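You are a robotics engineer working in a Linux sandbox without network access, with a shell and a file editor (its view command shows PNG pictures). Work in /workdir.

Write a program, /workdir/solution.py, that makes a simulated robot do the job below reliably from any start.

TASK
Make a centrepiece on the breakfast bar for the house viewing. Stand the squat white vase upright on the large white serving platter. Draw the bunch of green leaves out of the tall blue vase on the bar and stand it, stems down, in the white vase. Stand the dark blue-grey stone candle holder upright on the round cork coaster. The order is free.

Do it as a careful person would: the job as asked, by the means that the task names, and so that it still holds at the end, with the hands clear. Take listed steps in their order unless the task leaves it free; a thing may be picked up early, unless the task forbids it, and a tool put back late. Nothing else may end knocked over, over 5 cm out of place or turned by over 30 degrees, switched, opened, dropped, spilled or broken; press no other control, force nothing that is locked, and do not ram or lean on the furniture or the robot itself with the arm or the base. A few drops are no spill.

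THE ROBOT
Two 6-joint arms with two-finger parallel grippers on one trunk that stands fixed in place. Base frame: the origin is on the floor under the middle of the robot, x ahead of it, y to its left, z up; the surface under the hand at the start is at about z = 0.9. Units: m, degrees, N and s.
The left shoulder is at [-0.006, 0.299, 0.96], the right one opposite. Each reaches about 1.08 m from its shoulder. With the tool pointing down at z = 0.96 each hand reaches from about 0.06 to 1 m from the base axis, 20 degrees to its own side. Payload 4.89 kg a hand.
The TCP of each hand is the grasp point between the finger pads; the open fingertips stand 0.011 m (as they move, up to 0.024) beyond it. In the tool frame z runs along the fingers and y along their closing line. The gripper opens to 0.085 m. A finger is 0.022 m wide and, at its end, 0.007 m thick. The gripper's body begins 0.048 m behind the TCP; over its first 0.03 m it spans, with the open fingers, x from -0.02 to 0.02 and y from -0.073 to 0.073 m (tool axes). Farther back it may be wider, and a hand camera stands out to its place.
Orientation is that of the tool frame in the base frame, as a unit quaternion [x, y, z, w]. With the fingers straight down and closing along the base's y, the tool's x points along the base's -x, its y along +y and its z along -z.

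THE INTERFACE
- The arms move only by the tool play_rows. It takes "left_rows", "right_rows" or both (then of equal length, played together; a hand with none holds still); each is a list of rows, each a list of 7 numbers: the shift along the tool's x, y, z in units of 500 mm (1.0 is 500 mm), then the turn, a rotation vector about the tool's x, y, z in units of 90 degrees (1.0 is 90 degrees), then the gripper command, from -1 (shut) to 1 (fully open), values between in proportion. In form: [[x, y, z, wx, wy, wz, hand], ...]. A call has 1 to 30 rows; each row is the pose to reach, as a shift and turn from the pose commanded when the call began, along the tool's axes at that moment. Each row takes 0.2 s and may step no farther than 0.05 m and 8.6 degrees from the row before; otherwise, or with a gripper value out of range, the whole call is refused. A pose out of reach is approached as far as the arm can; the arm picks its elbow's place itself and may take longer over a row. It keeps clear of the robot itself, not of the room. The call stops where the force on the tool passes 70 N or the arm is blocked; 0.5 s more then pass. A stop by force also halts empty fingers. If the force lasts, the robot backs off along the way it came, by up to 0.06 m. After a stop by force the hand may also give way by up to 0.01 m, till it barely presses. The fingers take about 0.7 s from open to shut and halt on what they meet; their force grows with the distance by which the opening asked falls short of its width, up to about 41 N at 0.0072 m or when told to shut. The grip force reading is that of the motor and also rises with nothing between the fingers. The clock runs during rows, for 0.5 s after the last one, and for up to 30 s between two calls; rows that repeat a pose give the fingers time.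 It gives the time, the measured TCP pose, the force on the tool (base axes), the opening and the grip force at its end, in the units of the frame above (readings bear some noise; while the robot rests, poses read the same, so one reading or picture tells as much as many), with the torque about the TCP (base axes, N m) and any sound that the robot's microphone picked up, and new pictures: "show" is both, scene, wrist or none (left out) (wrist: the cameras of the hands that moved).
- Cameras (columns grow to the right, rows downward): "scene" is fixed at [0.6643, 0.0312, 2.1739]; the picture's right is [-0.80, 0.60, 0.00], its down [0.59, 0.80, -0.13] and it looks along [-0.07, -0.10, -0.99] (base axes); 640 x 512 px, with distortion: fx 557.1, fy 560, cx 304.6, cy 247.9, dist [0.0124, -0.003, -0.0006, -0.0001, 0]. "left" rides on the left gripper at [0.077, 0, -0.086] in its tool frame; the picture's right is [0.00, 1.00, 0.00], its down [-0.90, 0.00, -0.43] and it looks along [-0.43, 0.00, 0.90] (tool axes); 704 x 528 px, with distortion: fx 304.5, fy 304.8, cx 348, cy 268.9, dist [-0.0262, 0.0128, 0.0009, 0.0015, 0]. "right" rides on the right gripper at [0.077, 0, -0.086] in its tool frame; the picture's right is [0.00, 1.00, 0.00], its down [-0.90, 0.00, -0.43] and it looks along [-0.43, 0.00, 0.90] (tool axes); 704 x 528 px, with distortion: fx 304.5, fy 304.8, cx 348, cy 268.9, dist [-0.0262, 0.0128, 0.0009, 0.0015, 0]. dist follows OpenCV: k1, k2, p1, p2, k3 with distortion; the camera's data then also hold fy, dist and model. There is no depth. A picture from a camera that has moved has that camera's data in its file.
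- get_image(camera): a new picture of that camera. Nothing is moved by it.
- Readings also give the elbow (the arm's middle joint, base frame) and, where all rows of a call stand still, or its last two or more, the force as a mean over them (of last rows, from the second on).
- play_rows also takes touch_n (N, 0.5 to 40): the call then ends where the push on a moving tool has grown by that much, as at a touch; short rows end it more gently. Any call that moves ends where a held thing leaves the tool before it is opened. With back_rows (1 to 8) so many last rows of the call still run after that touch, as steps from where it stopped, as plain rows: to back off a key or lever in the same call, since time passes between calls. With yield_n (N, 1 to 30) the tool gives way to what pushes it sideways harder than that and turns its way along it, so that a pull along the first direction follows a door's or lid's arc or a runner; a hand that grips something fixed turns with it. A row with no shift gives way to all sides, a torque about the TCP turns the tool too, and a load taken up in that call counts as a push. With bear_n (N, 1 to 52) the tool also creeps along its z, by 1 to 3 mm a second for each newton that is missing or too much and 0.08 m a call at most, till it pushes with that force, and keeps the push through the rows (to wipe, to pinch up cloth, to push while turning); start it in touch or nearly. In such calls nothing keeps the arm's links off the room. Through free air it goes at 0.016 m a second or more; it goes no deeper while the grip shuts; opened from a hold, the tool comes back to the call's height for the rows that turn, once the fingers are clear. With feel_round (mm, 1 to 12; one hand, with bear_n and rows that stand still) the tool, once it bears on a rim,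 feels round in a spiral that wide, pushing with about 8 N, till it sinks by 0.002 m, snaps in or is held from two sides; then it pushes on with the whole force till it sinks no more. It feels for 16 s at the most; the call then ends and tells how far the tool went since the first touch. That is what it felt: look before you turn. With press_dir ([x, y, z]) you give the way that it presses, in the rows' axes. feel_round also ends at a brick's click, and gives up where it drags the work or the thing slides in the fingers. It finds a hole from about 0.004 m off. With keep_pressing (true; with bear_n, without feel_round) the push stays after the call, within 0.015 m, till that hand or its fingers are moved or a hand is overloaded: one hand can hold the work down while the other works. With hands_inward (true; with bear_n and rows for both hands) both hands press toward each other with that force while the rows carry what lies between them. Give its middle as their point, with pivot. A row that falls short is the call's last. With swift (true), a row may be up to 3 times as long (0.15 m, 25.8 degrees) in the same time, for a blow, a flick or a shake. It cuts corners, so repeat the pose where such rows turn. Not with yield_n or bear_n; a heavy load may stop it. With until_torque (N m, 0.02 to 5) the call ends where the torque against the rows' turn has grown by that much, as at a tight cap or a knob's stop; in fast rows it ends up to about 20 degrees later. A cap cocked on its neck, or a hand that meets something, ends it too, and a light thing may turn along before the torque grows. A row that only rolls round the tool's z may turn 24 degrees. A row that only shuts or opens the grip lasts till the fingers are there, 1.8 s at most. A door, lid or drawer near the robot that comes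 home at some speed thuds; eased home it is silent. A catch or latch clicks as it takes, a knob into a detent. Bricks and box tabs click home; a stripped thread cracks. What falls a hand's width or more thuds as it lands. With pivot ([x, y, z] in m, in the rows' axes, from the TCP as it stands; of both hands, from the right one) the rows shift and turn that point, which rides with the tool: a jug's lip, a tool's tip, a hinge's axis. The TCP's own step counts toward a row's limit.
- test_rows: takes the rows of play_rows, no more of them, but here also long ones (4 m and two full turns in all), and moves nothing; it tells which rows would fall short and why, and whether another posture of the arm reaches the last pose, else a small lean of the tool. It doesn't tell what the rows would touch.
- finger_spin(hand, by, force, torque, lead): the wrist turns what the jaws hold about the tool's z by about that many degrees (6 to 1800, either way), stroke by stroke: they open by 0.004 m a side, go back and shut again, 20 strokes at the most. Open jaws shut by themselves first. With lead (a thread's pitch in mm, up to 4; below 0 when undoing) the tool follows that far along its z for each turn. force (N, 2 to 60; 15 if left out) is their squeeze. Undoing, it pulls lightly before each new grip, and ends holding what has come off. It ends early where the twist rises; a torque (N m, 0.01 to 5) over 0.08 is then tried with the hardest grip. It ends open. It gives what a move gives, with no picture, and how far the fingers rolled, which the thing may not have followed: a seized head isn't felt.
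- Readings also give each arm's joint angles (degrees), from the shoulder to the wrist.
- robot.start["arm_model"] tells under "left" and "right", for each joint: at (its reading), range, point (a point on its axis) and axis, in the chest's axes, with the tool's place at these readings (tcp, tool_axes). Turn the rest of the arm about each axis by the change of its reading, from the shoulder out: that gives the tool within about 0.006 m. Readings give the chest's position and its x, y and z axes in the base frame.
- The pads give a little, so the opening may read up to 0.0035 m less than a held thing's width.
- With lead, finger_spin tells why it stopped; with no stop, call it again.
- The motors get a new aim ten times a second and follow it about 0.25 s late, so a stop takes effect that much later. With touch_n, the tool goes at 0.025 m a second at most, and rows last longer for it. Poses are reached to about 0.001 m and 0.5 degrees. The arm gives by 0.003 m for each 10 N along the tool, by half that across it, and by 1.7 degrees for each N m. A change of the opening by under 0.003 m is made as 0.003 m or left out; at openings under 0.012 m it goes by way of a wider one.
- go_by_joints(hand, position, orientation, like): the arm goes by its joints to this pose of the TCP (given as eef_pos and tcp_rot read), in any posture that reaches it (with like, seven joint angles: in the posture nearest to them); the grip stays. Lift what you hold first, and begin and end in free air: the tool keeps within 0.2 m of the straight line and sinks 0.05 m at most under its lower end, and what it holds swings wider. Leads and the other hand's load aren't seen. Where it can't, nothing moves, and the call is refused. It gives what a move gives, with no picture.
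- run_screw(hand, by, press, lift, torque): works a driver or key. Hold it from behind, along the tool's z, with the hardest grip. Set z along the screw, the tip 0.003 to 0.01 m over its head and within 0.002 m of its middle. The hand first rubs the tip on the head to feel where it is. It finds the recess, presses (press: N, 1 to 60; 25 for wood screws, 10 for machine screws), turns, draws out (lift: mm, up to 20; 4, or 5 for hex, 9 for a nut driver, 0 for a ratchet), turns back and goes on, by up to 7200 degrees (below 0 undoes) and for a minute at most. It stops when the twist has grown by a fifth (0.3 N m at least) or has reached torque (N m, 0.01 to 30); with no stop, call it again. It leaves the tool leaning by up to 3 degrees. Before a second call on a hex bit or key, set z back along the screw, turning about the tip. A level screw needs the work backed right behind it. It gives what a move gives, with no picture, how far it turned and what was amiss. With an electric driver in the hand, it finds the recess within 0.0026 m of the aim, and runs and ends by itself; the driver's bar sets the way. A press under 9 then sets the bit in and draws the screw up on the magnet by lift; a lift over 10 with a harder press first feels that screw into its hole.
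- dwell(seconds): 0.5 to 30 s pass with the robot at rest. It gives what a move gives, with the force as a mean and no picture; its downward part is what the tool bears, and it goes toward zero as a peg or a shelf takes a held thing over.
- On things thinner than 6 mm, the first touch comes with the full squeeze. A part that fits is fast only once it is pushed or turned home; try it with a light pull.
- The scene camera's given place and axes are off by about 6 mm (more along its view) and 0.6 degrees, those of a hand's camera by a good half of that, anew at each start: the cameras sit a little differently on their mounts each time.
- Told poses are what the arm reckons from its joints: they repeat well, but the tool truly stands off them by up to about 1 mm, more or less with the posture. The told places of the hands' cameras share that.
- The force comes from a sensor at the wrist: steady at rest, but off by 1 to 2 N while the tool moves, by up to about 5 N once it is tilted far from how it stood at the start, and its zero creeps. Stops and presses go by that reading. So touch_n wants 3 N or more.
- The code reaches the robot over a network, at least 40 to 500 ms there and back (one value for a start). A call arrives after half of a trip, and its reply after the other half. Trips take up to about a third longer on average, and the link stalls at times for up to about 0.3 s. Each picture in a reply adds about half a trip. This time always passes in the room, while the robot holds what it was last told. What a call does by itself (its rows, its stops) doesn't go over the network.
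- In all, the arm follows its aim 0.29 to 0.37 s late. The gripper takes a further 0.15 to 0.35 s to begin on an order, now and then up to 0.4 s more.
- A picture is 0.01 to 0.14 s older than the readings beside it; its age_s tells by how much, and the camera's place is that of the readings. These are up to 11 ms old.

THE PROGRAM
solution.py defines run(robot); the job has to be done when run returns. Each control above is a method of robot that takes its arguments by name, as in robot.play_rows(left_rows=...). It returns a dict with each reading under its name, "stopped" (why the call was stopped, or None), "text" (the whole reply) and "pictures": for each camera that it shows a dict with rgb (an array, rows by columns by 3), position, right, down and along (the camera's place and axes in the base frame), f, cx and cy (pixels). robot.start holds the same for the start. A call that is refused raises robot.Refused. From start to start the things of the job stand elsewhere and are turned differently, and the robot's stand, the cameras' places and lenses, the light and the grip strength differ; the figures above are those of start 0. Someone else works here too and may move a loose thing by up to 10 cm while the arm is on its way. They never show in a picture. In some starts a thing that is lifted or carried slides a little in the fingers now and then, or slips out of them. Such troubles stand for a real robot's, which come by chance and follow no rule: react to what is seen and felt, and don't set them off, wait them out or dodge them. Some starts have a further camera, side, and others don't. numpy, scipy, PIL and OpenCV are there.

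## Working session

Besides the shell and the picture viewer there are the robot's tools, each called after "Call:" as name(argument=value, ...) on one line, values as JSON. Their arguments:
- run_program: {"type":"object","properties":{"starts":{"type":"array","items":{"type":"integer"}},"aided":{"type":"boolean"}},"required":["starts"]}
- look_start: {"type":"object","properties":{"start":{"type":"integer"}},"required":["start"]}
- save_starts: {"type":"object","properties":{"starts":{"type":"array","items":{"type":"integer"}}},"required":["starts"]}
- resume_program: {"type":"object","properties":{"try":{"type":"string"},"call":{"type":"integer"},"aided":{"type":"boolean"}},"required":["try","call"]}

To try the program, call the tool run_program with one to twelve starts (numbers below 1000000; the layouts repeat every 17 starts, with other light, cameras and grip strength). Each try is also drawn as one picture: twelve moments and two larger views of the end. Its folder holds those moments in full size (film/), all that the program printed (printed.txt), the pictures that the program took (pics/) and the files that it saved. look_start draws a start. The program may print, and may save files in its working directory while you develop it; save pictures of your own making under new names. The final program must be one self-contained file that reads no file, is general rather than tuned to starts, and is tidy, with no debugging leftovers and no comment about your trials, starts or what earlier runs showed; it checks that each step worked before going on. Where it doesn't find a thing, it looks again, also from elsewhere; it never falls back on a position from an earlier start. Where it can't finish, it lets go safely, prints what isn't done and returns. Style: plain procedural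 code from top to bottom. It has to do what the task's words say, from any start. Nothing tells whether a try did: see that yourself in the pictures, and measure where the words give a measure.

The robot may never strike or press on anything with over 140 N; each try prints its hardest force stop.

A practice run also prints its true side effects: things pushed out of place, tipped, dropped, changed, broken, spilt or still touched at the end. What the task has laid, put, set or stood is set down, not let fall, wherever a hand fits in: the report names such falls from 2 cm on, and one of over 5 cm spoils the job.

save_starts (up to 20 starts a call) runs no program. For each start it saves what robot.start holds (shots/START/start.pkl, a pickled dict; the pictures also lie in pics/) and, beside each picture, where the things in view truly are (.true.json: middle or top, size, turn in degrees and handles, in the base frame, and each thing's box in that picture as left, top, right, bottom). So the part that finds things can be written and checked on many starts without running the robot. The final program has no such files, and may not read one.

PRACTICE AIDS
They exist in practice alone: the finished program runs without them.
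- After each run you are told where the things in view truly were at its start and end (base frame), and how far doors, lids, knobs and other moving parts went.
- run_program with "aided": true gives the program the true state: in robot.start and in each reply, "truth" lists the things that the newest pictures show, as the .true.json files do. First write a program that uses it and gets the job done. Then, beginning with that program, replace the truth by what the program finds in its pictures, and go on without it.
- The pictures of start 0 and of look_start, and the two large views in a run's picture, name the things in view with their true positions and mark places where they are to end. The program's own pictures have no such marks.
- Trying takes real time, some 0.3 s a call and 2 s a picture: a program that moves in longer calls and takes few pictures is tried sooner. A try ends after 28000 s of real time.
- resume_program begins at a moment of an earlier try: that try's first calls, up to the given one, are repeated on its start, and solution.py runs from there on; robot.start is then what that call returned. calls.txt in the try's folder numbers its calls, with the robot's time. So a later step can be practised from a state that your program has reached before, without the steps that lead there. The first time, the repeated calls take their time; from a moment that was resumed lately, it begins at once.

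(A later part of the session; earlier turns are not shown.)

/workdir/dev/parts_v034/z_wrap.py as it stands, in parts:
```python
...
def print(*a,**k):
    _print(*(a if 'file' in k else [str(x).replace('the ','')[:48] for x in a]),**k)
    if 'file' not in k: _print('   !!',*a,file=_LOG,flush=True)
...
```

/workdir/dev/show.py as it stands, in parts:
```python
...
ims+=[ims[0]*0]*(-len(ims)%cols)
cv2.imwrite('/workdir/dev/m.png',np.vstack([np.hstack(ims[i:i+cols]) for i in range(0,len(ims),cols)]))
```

Call:
run_program(starts=[400,401,402,403,404,405,406,407,408], aided=false)

```text
start 400: the program ran to its end; ended at 194 s after 112 calls; force stops 0; side effects: none; picture: runs/035_start400/film.png
truly, at the start (base frame, m): stone candle holder middle [0.734, -0.272, 0.962], turned -68.0 degrees; coaster middle [0.631, 0.188, 0.903], turned 18.0 degrees; squat vase middle [0.766, -0.033, 0.988], turned 18.0 degrees; serving platter middle [0.413, 0.126, 0.912], turned 89.0 degrees; leaf bunch middle [0.8, -0.32, 1.092], turned -90.0 degrees
truly, at the end (base frame, m): stone candle holder middle [0.633, 0.188, 0.968], turned -78.0 degrees; coaster middle [0.63, 0.188, 0.903], turned 18.0 degrees; squat vase middle [0.411, 0.13, 0.993], turned 18.0 degrees; serving platter middle [0.413, 0.126, 0.912], turned 89.0 degrees; leaf bunch middle [0.402, 0.135, 1.104], turned -68.0 degrees
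The centrepiece is done.

start 401: the program ran to its end; ended at 227 s after 129 calls; force stops 0; side effects: none; picture: runs/035_start401/film.png
truly, at the start (base frame, m): stone candle holder middle [0.684, -0.222, 0.962], turned -68.0 degrees; coaster middle [0.45, 0.553, 0.903], turned 64.0 degrees; squat vase middle [0.658, 0.044, 0.988], turned -99.0 degrees; serving platter middle [0.375, 0.146, 0.912], turned -100.0 degrees; leaf bunch middle [0.75, -0.27, 1.092], turned -90.0 degrees
truly, at the end (base frame, m): stone candle holder middle [0.449, 0.557, 0.968], turned 24.0 degrees; coaster middle [0.45, 0.553, 0.903], turned 64.0 degrees; squat vase middle [0.376, 0.148, 0.993], turned -97.0 degrees; serving platter middle [0.375, 0.146, 0.912], turned -100.0 degrees; leaf bunch middle [0.367, 0.154, 1.105], turned -63.0 degrees
truly, parts that move: kettle switch turns from 0 (shut) to 14 (open) degrees: 0 at the start, 0 to 0 on the way, 0 at the end
the vase has moved by 0.060 m
The centrepiece is done.

start 402: the program ran to its end; ended at 248 s after 148 calls; force stops 0; side effects: none; picture: runs/035_start402/film.png
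truly, at the start (base frame, m): stone candle holder middle [0.684, -0.322, 0.962], turned -68.0 degrees; coaster middle [0.414, 0.388, 0.903], turned 122.0 degrees; squat vase middle [0.768, -0.24, 0.988], turned -90.0 degrees; serving platter middle [0.699, 0.03, 0.912], turned -169.0 degrees; leaf bunch middle [0.75, -0.37, 1.092], turned -90.0 degrees; tealight middle [0.56, 0.24, 0.908], turned -90.0 degrees
truly, at the end (base frame, m): stone candle holder middle [0.408, 0.396, 0.968], turned -115.0 degrees; coaster middle [0.414, 0.388, 0.903], turned 122.0 degrees; squat vase middle [0.692, 0.027, 0.993], turned -90.0 degrees; serving platter middle [0.699, 0.03, 0.912], turned -169.0 degrees; leaf bunch middle [0.686, 0.032, 1.108], turned -86.0 degrees
the right hand was stopped: stopped in row 6 (right hand): the held thing left the tool; the commanded pose is now the measured one
the holder has moved by 0.098 m
The centrepiece is done.

start 403: the program ran to its end; ended at 213 s after 148 calls; force stops 0; side effects: none; picture: runs/035_start403/film.png
truly, at the start (base frame, m): stone candle holder middle [0.684, -0.322, 0.962], turned -68.0 degrees; coaster middle [0.443, 0.483, 0.903], turned -94.0 degrees; squat vase middle [0.768, -0.24, 0.988], turned -90.0 degrees; serving platter middle [0.59, 0.022, 0.912], turned 71.0 degrees; leaf bunch middle [0.75, -0.37, 1.092], turned -90.0 degrees; white vase top [0.768, -0.24, 0.906], turned -90.0 degrees
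truly, at the end (base frame, m): stone candle holder middle [0.439, 0.473, 0.968], turned -8.0 degrees; coaster middle [0.443, 0.483, 0.903], turned -94.0 degrees; squat vase middle [0.592, 0.019, 0.993], turned -90.0 degrees; serving platter middle [0.59, 0.022, 0.912], turned 71.0 degrees; leaf bunch middle [0.585, 0.028, 1.104], turned -81.0 degrees
truly, parts that move: kettle switch turns from 0 (shut) to 14 (open) degrees: 0 at the start, 0 to 0 on the way, 0 at the end
The centrepiece is done.

start 404: the program ran to its end; ended at 199 s after 114 calls; force stops 0; side effects: none; picture: runs/035_start404/film.png
truly, at the start (base frame, m): stone candle holder middle [0.734, -0.272, 0.962], turned -68.0 degrees; coaster middle [0.518, 0.341, 0.903], turned 97.0 degrees; squat vase middle [0.888, -0.084, 0.988], turned -5.0 degrees; serving platter middle [0.448, -0.101, 0.912], turned 23.0 degrees; leaf bunch middle [0.8, -0.32, 1.092], turned -90.0 degrees
truly, at the end (base frame, m): stone candle holder middle [0.518, 0.341, 0.968], turned -8.0 degrees; coaster middle [0.518, 0.341, 0.903], turned 97.0 degrees; squat vase middle [0.449, -0.104, 0.993], turned -5.0 degrees; serving platter middle [0.448, -0.101, 0.912], turned 23.0 degrees; leaf bunch middle [0.442, -0.096, 1.104], turned -79.0 degrees
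The centrepiece is done.

start 405: the program ran to its end; ended at 233 s after 127 calls; force stops 0; side effects: none; picture: runs/035_start405/film.png
truly, at the start (base frame, m): stone candle holder middle [0.734, -0.272, 0.962], turned -68.0 degrees; coaster middle [0.519, 0.559, 0.903], turned 57.0 degrees; squat vase middle [0.937, -0.103, 0.988], turned -113.0 degrees; serving platter middle [0.427, 0.043, 0.912], turned 113.0 degrees; leaf bunch middle [0.8, -0.32, 1.092], turned -90.0 degrees
truly, at the end (base frame, m): stone candle holder middle [0.522, 0.554, 0.968], turned 21.0 degrees; coaster middle [0.519, 0.559, 0.903], turned 57.0 degrees; squat vase middle [0.431, 0.043, 0.993], turned -73.0 degrees; serving platter middle [0.427, 0.043, 0.912], turned 113.0 degrees; leaf bunch middle [0.423, 0.05, 1.105], turned -72.0 degrees
truly, parts that move: kettle switch turns from 0 (shut) to 14 (open) degrees: 0 at the start, 0 to 0 on the way, 0 at the end
the holder has moved by 0.083 m
The centrepiece is done.

start 406: the program ran to its end; ended at 212 s after 120 calls; force stops 0; side effects: none; picture: runs/035_start406/film.png
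truly, at the start (base frame, m): stone candle holder middle [0.684, -0.272, 0.962], turned -68.0 degrees; coaster middle [0.43, 0.452, 0.903], turned 18.0 degrees; squat vase middle [0.954, -0.115, 0.988], turned 133.0 degrees; serving platter middle [0.438, -0.044, 0.912], turned -157.0 degrees; leaf bunch middle [0.75, -0.32, 1.092], turned -90.0 degrees
truly, at the end (base frame, m): stone candle holder middle [0.429, 0.453, 0.968], turned 23.0 degrees; coaster middle [0.43, 0.452, 0.903], turned 18.0 degrees; squat vase middle [0.433, -0.039, 0.993], turned 162.0 degrees; serving platter middle [0.438, -0.044, 0.912], turned -157.0 degrees; leaf bunch middle [0.426, -0.031, 1.105], turned -76.0 degrees
The centrepiece is done.

start 407: the program ran to its end; ended at 234 s after 125 calls; force stops 0; side effects: none; picture: runs/035_start407/film.png
truly, at the start (base frame, m): stone candle holder middle [0.684, -0.322, 0.962], turned -68.0 degrees; coaster middle [0.46, 0.44, 0.903], turned -151.0 degrees; squat vase middle [0.779, -0.162, 0.988], turned -172.0 degrees; serving platter middle [0.454, 0.01, 0.912], turned -95.0 degrees; leaf bunch middle [0.75, -0.37, 1.092], turned -90.0 degrees; white vase top [0.779, -0.162, 0.906], turned -172.0 degrees
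truly, at the end (base frame, m): stone candle holder middle [0.464, 0.436, 0.968], turned -35.0 degrees; coaster middle [0.46, 0.44, 0.903], turned -151.0 degrees; squat vase middle [0.455, 0.016, 0.993], turned -172.0 degrees; serving platter middle [0.454, 0.01, 0.912], turned -95.0 degrees; leaf bunch middle [0.448, 0.024, 1.105], turned -76.0 degrees
truly, parts that move: kettle switch turns from 0 (shut) to 14 (open) degrees: 0 at the start, 0 to 0 on the way, 0 at the end
the holder has moved by 0.083 m
The centrepiece is done.

start 408: the program ran to its end; ended at 200 s after 114 calls; force stops 0; side effects: none; picture: runs/035_start408/film.png
truly, at the start (base frame, m): stone candle holder middle [0.684, -0.322, 0.962], turned -68.0 degrees; coaster middle [0.418, 0.405, 0.903], turned -119.0 degrees; squat vase middle [0.924, -0.093, 0.988], turned 112.0 degrees; serving platter middle [0.677, -0.057, 0.912], turned -94.0 degrees; leaf bunch middle [0.75, -0.37, 1.092], turned -90.0 degrees; white vase top [0.924, -0.093, 0.906], turned 112.0 degrees
truly, at the end (base frame, m): stone candle holder middle [0.419, 0.401, 0.968], turned 7.0 degrees; coaster middle [0.418, 0.404, 0.903], turned -119.0 degrees; squat vase middle [0.668, -0.053, 0.993], turned 112.0 degrees; serving platter middle [0.677, -0.057, 0.912], turned -94.0 degrees; leaf bunch middle [0.664, -0.044, 1.105], turned -92.0 degrees; white vase top [0.668, -0.053, 0.911], turned 112.0 degrees
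The centrepiece is done.
```

Call:
run_program(starts=[409,410,411,412,413,414,415,416], aided=false)

```text
start 409: the program ran to its end; ended at 205 s after 128 calls; force stops 0; side effects: none; picture: runs/036_start409/film.png
truly, at the start (base frame, m): stone candle holder middle [0.684, -0.272, 0.962], turned -68.0 degrees; coaster middle [0.392, 0.504, 0.903], turned 117.0 degrees; squat vase middle [0.65, -0.015, 0.988], turned -15.0 degrees; serving platter middle [0.377, 0.021, 0.912], turned -65.0 degrees; leaf bunch middle [0.75, -0.32, 1.092], turned -90.0 degrees; white vase top [0.65, -0.015, 0.906], turned -15.0 degrees
truly, at the end (base frame, m): stone candle holder middle [0.393, 0.5, 0.968], turned 33.0 degrees; coaster middle [0.392, 0.504, 0.903], turned 117.0 degrees; squat vase middle [0.381, 0.023, 0.993], turned -15.0 degrees; serving platter middle [0.377, 0.021, 0.912], turned -65.0 degrees; leaf bunch middle [0.372, 0.03, 1.104], turned -67.0 degrees
The centrepiece is done.

start 410: the program ran to its end; ended at 209 s after 127 calls; force stops 0; side effects: none; picture: runs/036_start410/film.png
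truly, at the start (base frame, m): stone candle holder middle [0.734, -0.272, 0.962], turned -68.0 degrees; coaster middle [0.555, 0.416, 0.903], turned 24.0 degrees; squat vase middle [0.771, -0.095, 0.988], turned -40.0 degrees; serving platter middle [0.49, -0.07, 0.912], turned -156.0 degrees; leaf bunch middle [0.8, -0.32, 1.092], turned -90.0 degrees; white vase top [0.771, -0.095, 0.906], turned -40.0 degrees
truly, at the end (base frame, m): stone candle holder middle [0.556, 0.413, 0.968], turned -51.0 degrees; coaster middle [0.555, 0.416, 0.903], turned 24.0 degrees; squat vase middle [0.494, -0.07, 0.993], turned -40.0 degrees; serving platter middle [0.49, -0.07, 0.912], turned -156.0 degrees; leaf bunch middle [0.486, -0.061, 1.104], turned -81.0 degrees
truly, parts that move: kettle switch turns from 0 (shut) to 14 (open) degrees: 0 at the start, 0 to 0 on the way, 0 at the end
the holder has moved by 0.064 m
The centrepiece is done.

start 411: the program ran to its end; ended at 191 s after 116 calls; force stops 0; side effects: none; picture: runs/036_start411/film.png
truly, at the start (base frame, m): stone candle holder middle [0.684, -0.272, 0.962], turned -68.0 degrees; coaster middle [0.501, 0.495, 0.903], turned 59.0 degrees; squat vase middle [0.857, -0.018, 0.988], turned -173.0 degrees; serving platter middle [0.433, -0.018, 0.912], turned -100.0 degrees; leaf bunch middle [0.75, -0.32, 1.092], turned -90.0 degrees
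truly, at the end (base frame, m): stone candle holder middle [0.504, 0.501, 0.968], turned 10.0 degrees; coaster middle [0.501, 0.495, 0.903], turned 59.0 degrees; squat vase middle [0.431, -0.019, 0.993], turned -173.0 degrees; serving platter middle [0.433, -0.018, 0.912], turned -100.0 degrees; leaf bunch middle [0.423, -0.012, 1.104], turned -73.0 degrees
truly, parts that move: kettle switch turns from 0 (shut) to 14 (open) degrees: 0 at the start, 0 to 0 on the way, 0 at the end
The centrepiece is done.

start 412: the program ran to its end; ended at 209 s after 127 calls; force stops 0; side effects: none; picture: runs/036_start412/film.png
truly, at the start (base frame, m): stone candle holder middle [0.684, -0.222, 0.962], turned -68.0 degrees; coaster middle [0.456, 0.4, 0.903], turned 122.0 degrees; squat vase middle [0.738, 0.022, 0.988], turned 67.0 degrees; serving platter middle [0.458, 0.005, 0.912], turned 82.0 degrees; leaf bunch middle [0.75, -0.27, 1.092], turned -90.0 degrees; white vase top [0.738, 0.022, 0.906], turned 67.0 degrees
truly, at the end (base frame, m): stone candle holder middle [0.46, 0.394, 0.968], turned -8.0 degrees; coaster middle [0.456, 0.4, 0.903], turned 122.0 degrees; squat vase middle [0.454, 0.004, 0.993], turned 67.0 degrees; serving platter middle [0.458, 0.005, 0.912], turned 82.0 degrees; leaf bunch middle [0.447, 0.01, 1.107], turned -89.0 degrees
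truly, parts that move: kettle switch turns from 0 (shut) to 14 (open) degrees: 0 at the start, 0 to 0 on the way, 0 at the end
the vase has moved by 0.096 m
The centrepiece is done.

start 413: the program ran to its end; ended at 210 s after 116 calls; force stops 0; side effects: none; picture: runs/036_start413/film.png
truly, at the start (base frame, m): stone candle holder middle [0.684, -0.222, 0.962], turned -68.0 degrees; coaster middle [0.374, 0.41, 0.903], turned 97.0 degrees; squat vase middle [0.735, -0.028, 0.988], turned 19.0 degrees; serving platter middle [0.451, -0.007, 0.912], turned 73.0 degrees; leaf bunch middle [0.75, -0.27, 1.092], turned -90.0 degrees; white vase top [0.735, -0.028, 0.906], turned 19.0 degrees
truly, at the end (base frame, m): stone candle holder middle [0.371, 0.419, 0.968], turned 20.0 degrees; coaster middle [0.374, 0.41, 0.903], turned 97.0 degrees; squat vase middle [0.449, -0.008, 0.993], turned 19.0 degrees; serving platter middle [0.451, -0.007, 0.912], turned 73.0 degrees; leaf bunch middle [0.442, 0.0, 1.105], turned -77.0 degrees
The centrepiece is done.

start 414: the program ran to its end; ended at 194 s after 114 calls; force stops 0; side effects: none; picture: runs/036_start414/film.png
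truly, at the start (base frame, m): stone candle holder middle [0.734, -0.272, 0.962], turned -68.0 degrees; coaster middle [0.498, 0.292, 0.903], turned 25.0 degrees; squat vase middle [0.917, 0.017, 0.988], turned -59.0 degrees; serving platter middle [0.608, -0.055, 0.912], turned 93.0 degrees; leaf bunch middle [0.8, -0.32, 1.092], turned -90.0 degrees
truly, at the end (base frame, m): stone candle holder middle [0.502, 0.291, 0.968], turned -18.0 degrees; coaster middle [0.498, 0.291, 0.903], turned 25.0 degrees; squat vase middle [0.604, -0.05, 0.993], turned -59.0 degrees; serving platter middle [0.608, -0.055, 0.912], turned 93.0 degrees; leaf bunch middle [0.6, -0.041, 1.104], turned -94.0 degrees; white vase top [0.604, -0.05, 0.911], turned -59.0 degrees
The centrepiece is done.

start 415: the program ran to its end; ended at 261 s after 130 calls; force stops 0; side effects: none; picture: runs/036_start415/film.png
truly, at the start (base frame, m): stone candle holder middle [0.684, -0.222, 0.962], turned -68.0 degrees; coaster middle [0.444, 0.603, 0.903], turned -116.0 degrees; squat vase middle [0.849, -0.033, 0.988], turned 58.0 degrees; serving platter middle [0.497, 0.078, 0.912], turned 90.0 degrees; leaf bunch middle [0.75, -0.27, 1.092], turned -90.0 degrees; white vase top [0.849, -0.033, 0.906], turned 58.0 degrees
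truly, at the end (base frame, m): stone candle holder middle [0.447, 0.608, 0.968], turned 13.0 degrees; coaster middle [0.444, 0.603, 0.903], turned -116.0 degrees; squat vase middle [0.497, 0.074, 0.993], turned 58.0 degrees; serving platter middle [0.497, 0.078, 0.912], turned 90.0 degrees; leaf bunch middle [0.489, 0.082, 1.104], turned -76.0 degrees; white vase top [0.497, 0.074, 0.911], turned 58.0 degrees
truly, parts that move: kettle switch turns from 0 (shut) to 14 (open) degrees: 0 at the start, 0 to 0 on the way, 0 at the end
The centrepiece is done.

start 416: the program ran to its end; ended at 206 s after 128 calls; force stops 0; side effects: none; picture: runs/036_start416/film.png
truly, at the start (base frame, m): stone candle holder middle [0.684, -0.222, 0.962], turned -68.0 degrees; coaster middle [0.462, 0.624, 0.903], turned 105.0 degrees; squat vase middle [0.768, -0.14, 0.988], turned -90.0 degrees; serving platter middle [0.708, 0.152, 0.912], turned -171.0 degrees; leaf bunch middle [0.75, -0.27, 1.092], turned -90.0 degrees; white vase top [0.768, -0.14, 0.906], turned -90.0 degrees
truly, at the end (base frame, m): stone candle holder middle [0.464, 0.621, 0.968], turned 2.0 degrees; coaster middle [0.462, 0.624, 0.903], turned 106.0 degrees; squat vase middle [0.711, 0.147, 0.993], turned -90.0 degrees; serving platter middle [0.708, 0.152, 0.912], turned -171.0 degrees; leaf bunch middle [0.704, 0.155, 1.104], turned -79.0 degrees
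truly, parts that move: kettle switch turns from 0 (shut) to 14 (open) degrees: 0 at the start, 0 to 0 on the way, 0 at the end
The centrepiece is done.
```

```bash
cd /workdir && python3 - <<'E'
import cv2,glob,numpy as np
tiles=[]
for d in sorted(glob.glob('runs/035_*')+glob.glob('runs/036_*')):
    im=cv2.imread(d+'/film.png');h=im.shape[0]
    t=cv2.resize(im[h-400:,60:1240],(590,200),interpolation=cv2.INTER_AREA)
    cv2.putText(t,d[-3:],(258,24),0,0.7,(0,255,255),2);tiles.append(t)
tiles.append(np.zeros_like(tiles[0]))
cv2.imwrite('dev/m.png',np.vstack([np.hstack(tiles[i:i+3]) for i in range(0,18,3)]))
E
md5sum solution.py dev/solution_v035.py; grep -niE "trial|earlier run|start [0-9]|debug|todo|aided|truth" solution.py; grep -n "print(" solution.py; awk 'length>120' solution.py | wc -l
python3 - <<'E'
import ast,re
s=open('/workdir/solution.py').read();t=ast.parse(s)
names=[n.name for n in t.body if isinstance(n,(ast.FunctionDef,ast.ClassDef))]+[x.id for n in t.body if isinstance(n,ast.Assign) for g in n.targets for x in ast.walk(g) if isinstance(x,ast.Name)]
print('unused:',[n for n in names if len(re.findall(r'\b'+n+r'\b',s))<2])
E
```

```text
47785def7a02b6833e329cc98810dc50  solution.py
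47785def7a02b6833e329cc98810dc50  dev/solution_v035.py
953:        print(f"no touch was felt under the {name}")
1268:                print("The centrepiece is done.")
1272:            print(trouble)
1276:        print(trouble)
1277:    print("Not done, or not seen to be done: " + "; ".join(STEPS[step] for step in steps))
0
unused: []
```

View /workdir/dev/m.png

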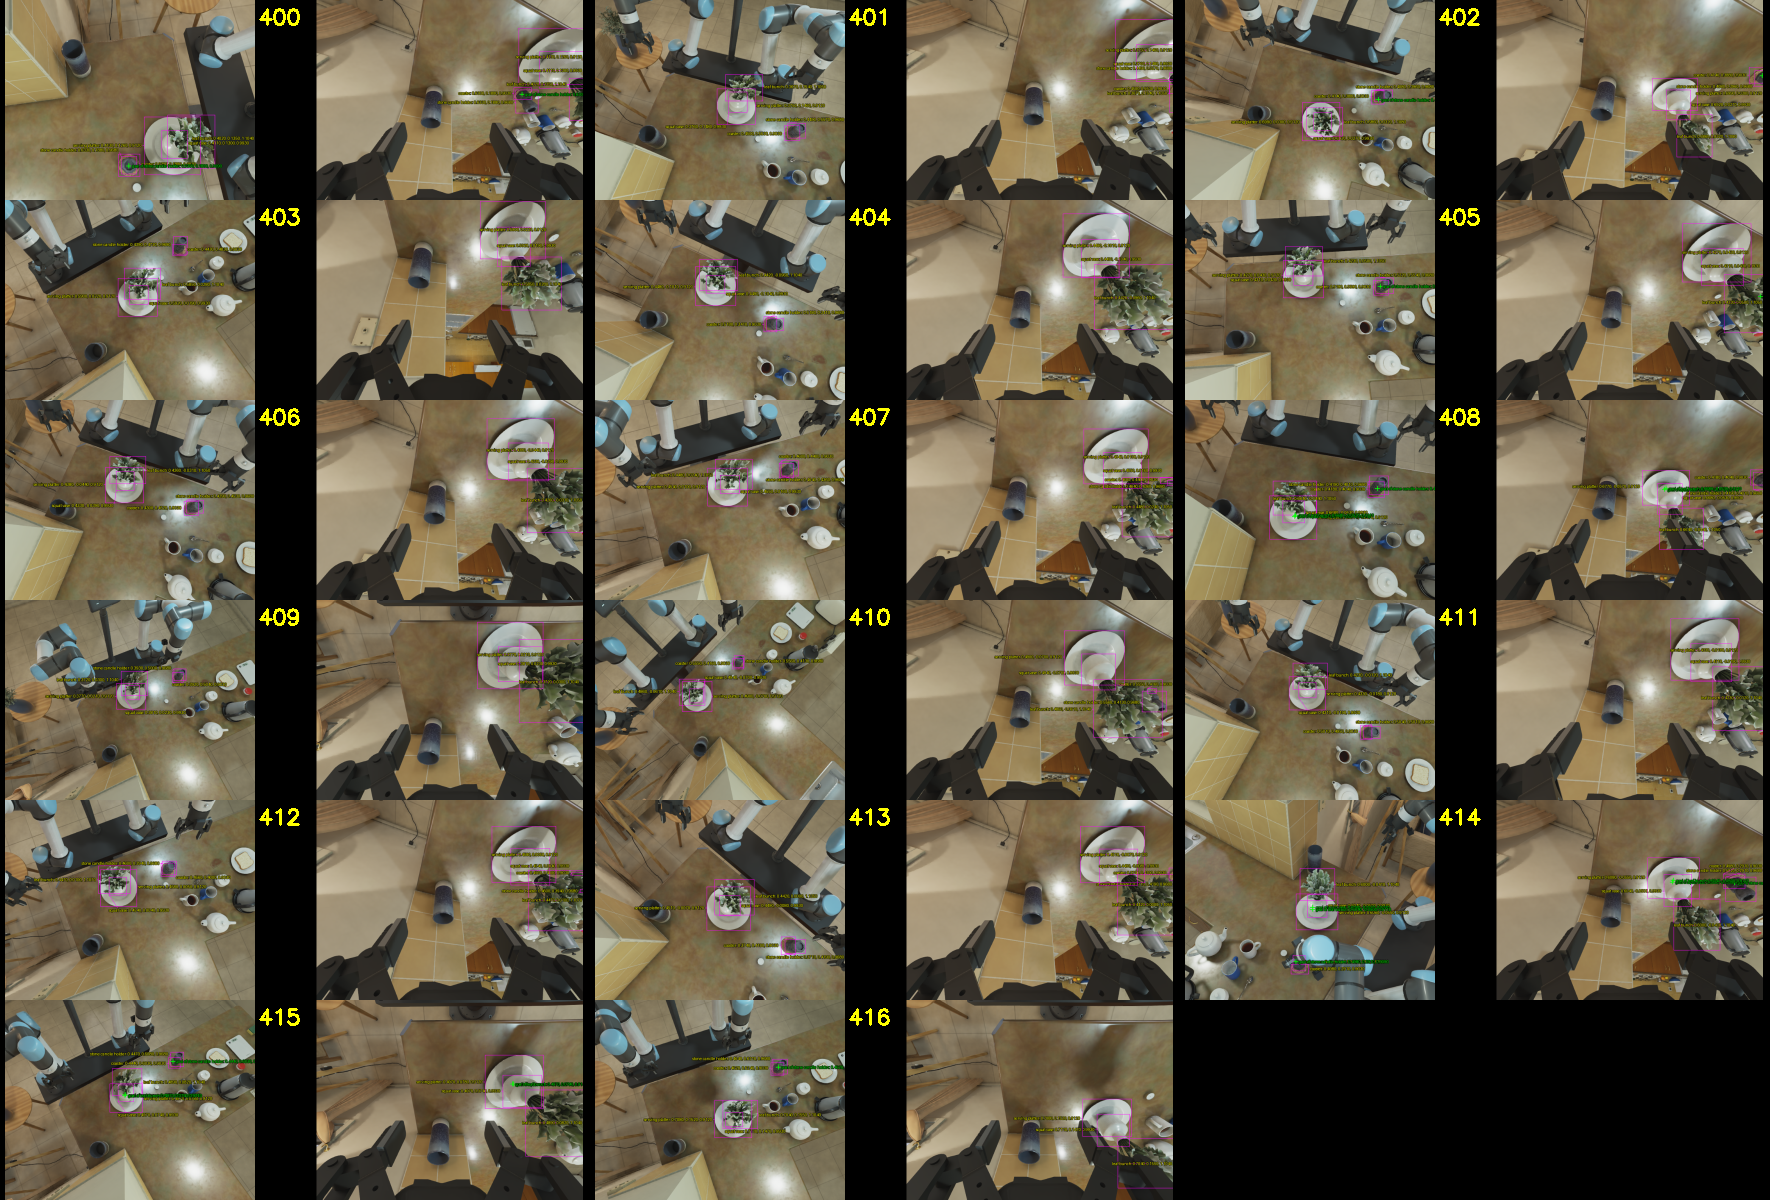

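View /workdir/runs/035_start402/film.png

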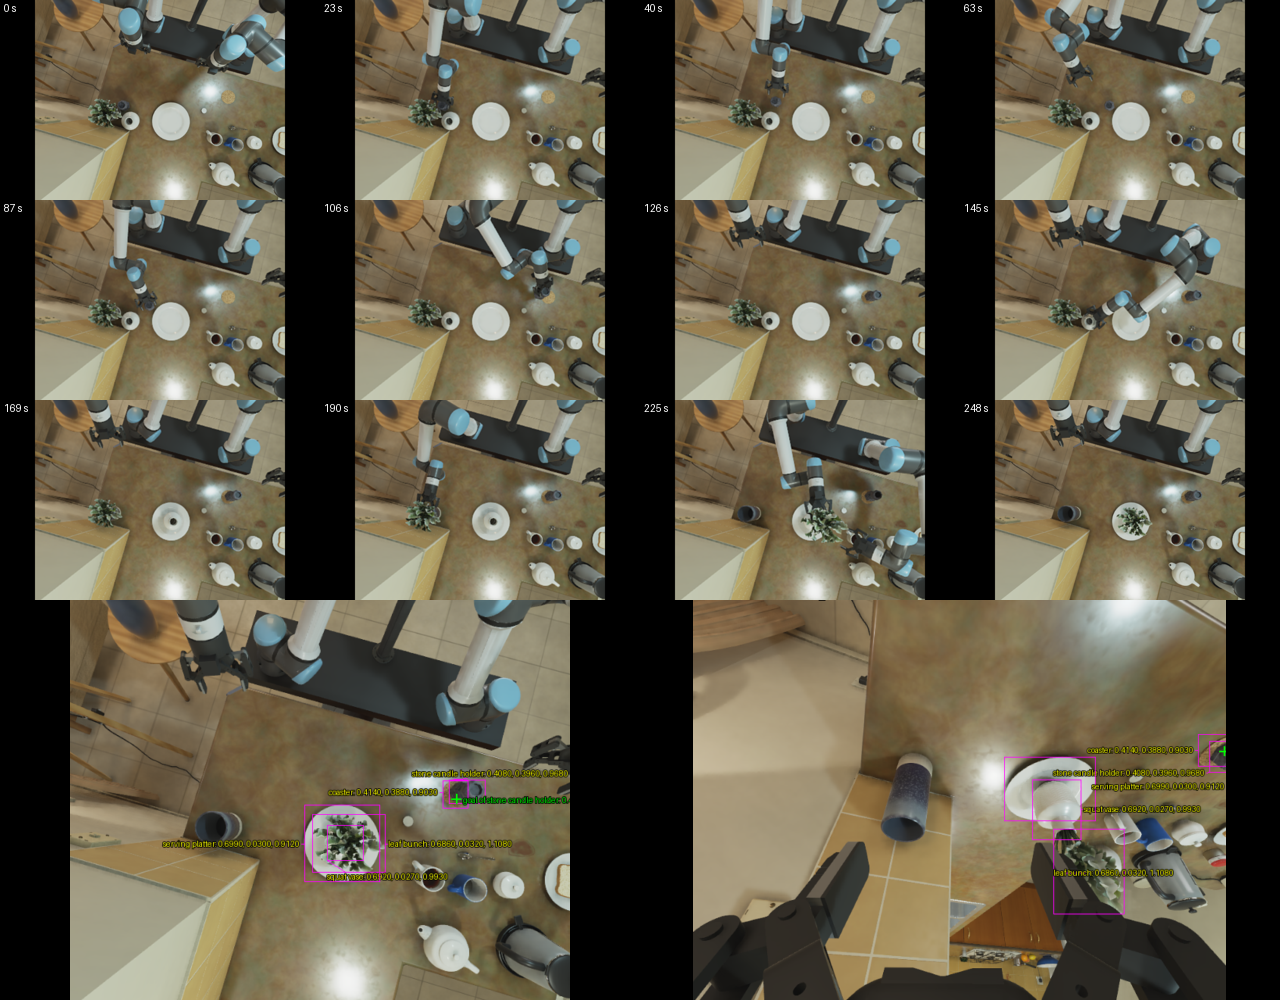

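```bash
cd /workdir && cat runs/035_start402/printed.txt; sed -n 1,45p runs/035_start402/calls.txt | cut -c1-130; cat runs/035_*/printed.txt runs/036_*/printed.txt | sed 's/[0-9.]\+ m/# m/' | cut -c1-90 | sort | uniq -c
```

```text
the right hand was stopped: stopped in row 6 (right hand): the held thing left the tool; the commanded pose is now the measured one
the holder has moved by 0.098 m
The centrepiece is done.
1 2.8 s play_rows
2 4.9 s play_rows
3 5.0 s get_image
4 5.2 s get_image
5 5.3 s get_image
6 14.6 s play_rows
7 14.7 s get_image
8 17.0 s play_rows
9 17.1 s get_image
10 19.2 s play_rows
11 19.3 s get_image
12 22.6 s play_rows
13 25.0 s play_rows
14 25.9 s play_rows
15 26.0 s get_image
16 27.8 s play_rows
17 27.9 s get_image
18 30.1 s play_rows
19 30.2 s get_image
20 32.6 s play_rows
21 33.7 s play_rows
22 34.6 s play_rows
23 36.3 s play_rows
24 38.1 s play_rows
25 40.0 s play_rows
26 42.1 s play_rows
27 42.2 s get_image
28 43.4 s play_rows
29 46.1 s play_rows
30 46.2 s get_image
31 46.4 s get_image
32 46.6 s get_image
33 57.4 s play_rows
34 57.5 s get_image
35 59.7 s play_rows
36 59.8 s get_image
37 62.1 s play_rows
38 62.2 s get_image
39 63.4 s play_rows
40 65.9 s play_rows
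41 66.0 s get_image
42 66.2 s get_image
43 66.4 s get_image
44 79.0 s play_rows
45 79.1 s get_image
     17 The centrepiece is done.
      4 the holder has moved by # m
      1 the right hand was stopped: stopped in row 6 (right hand): the held thing left the tool; t
      2 the vase has moved by # m
```

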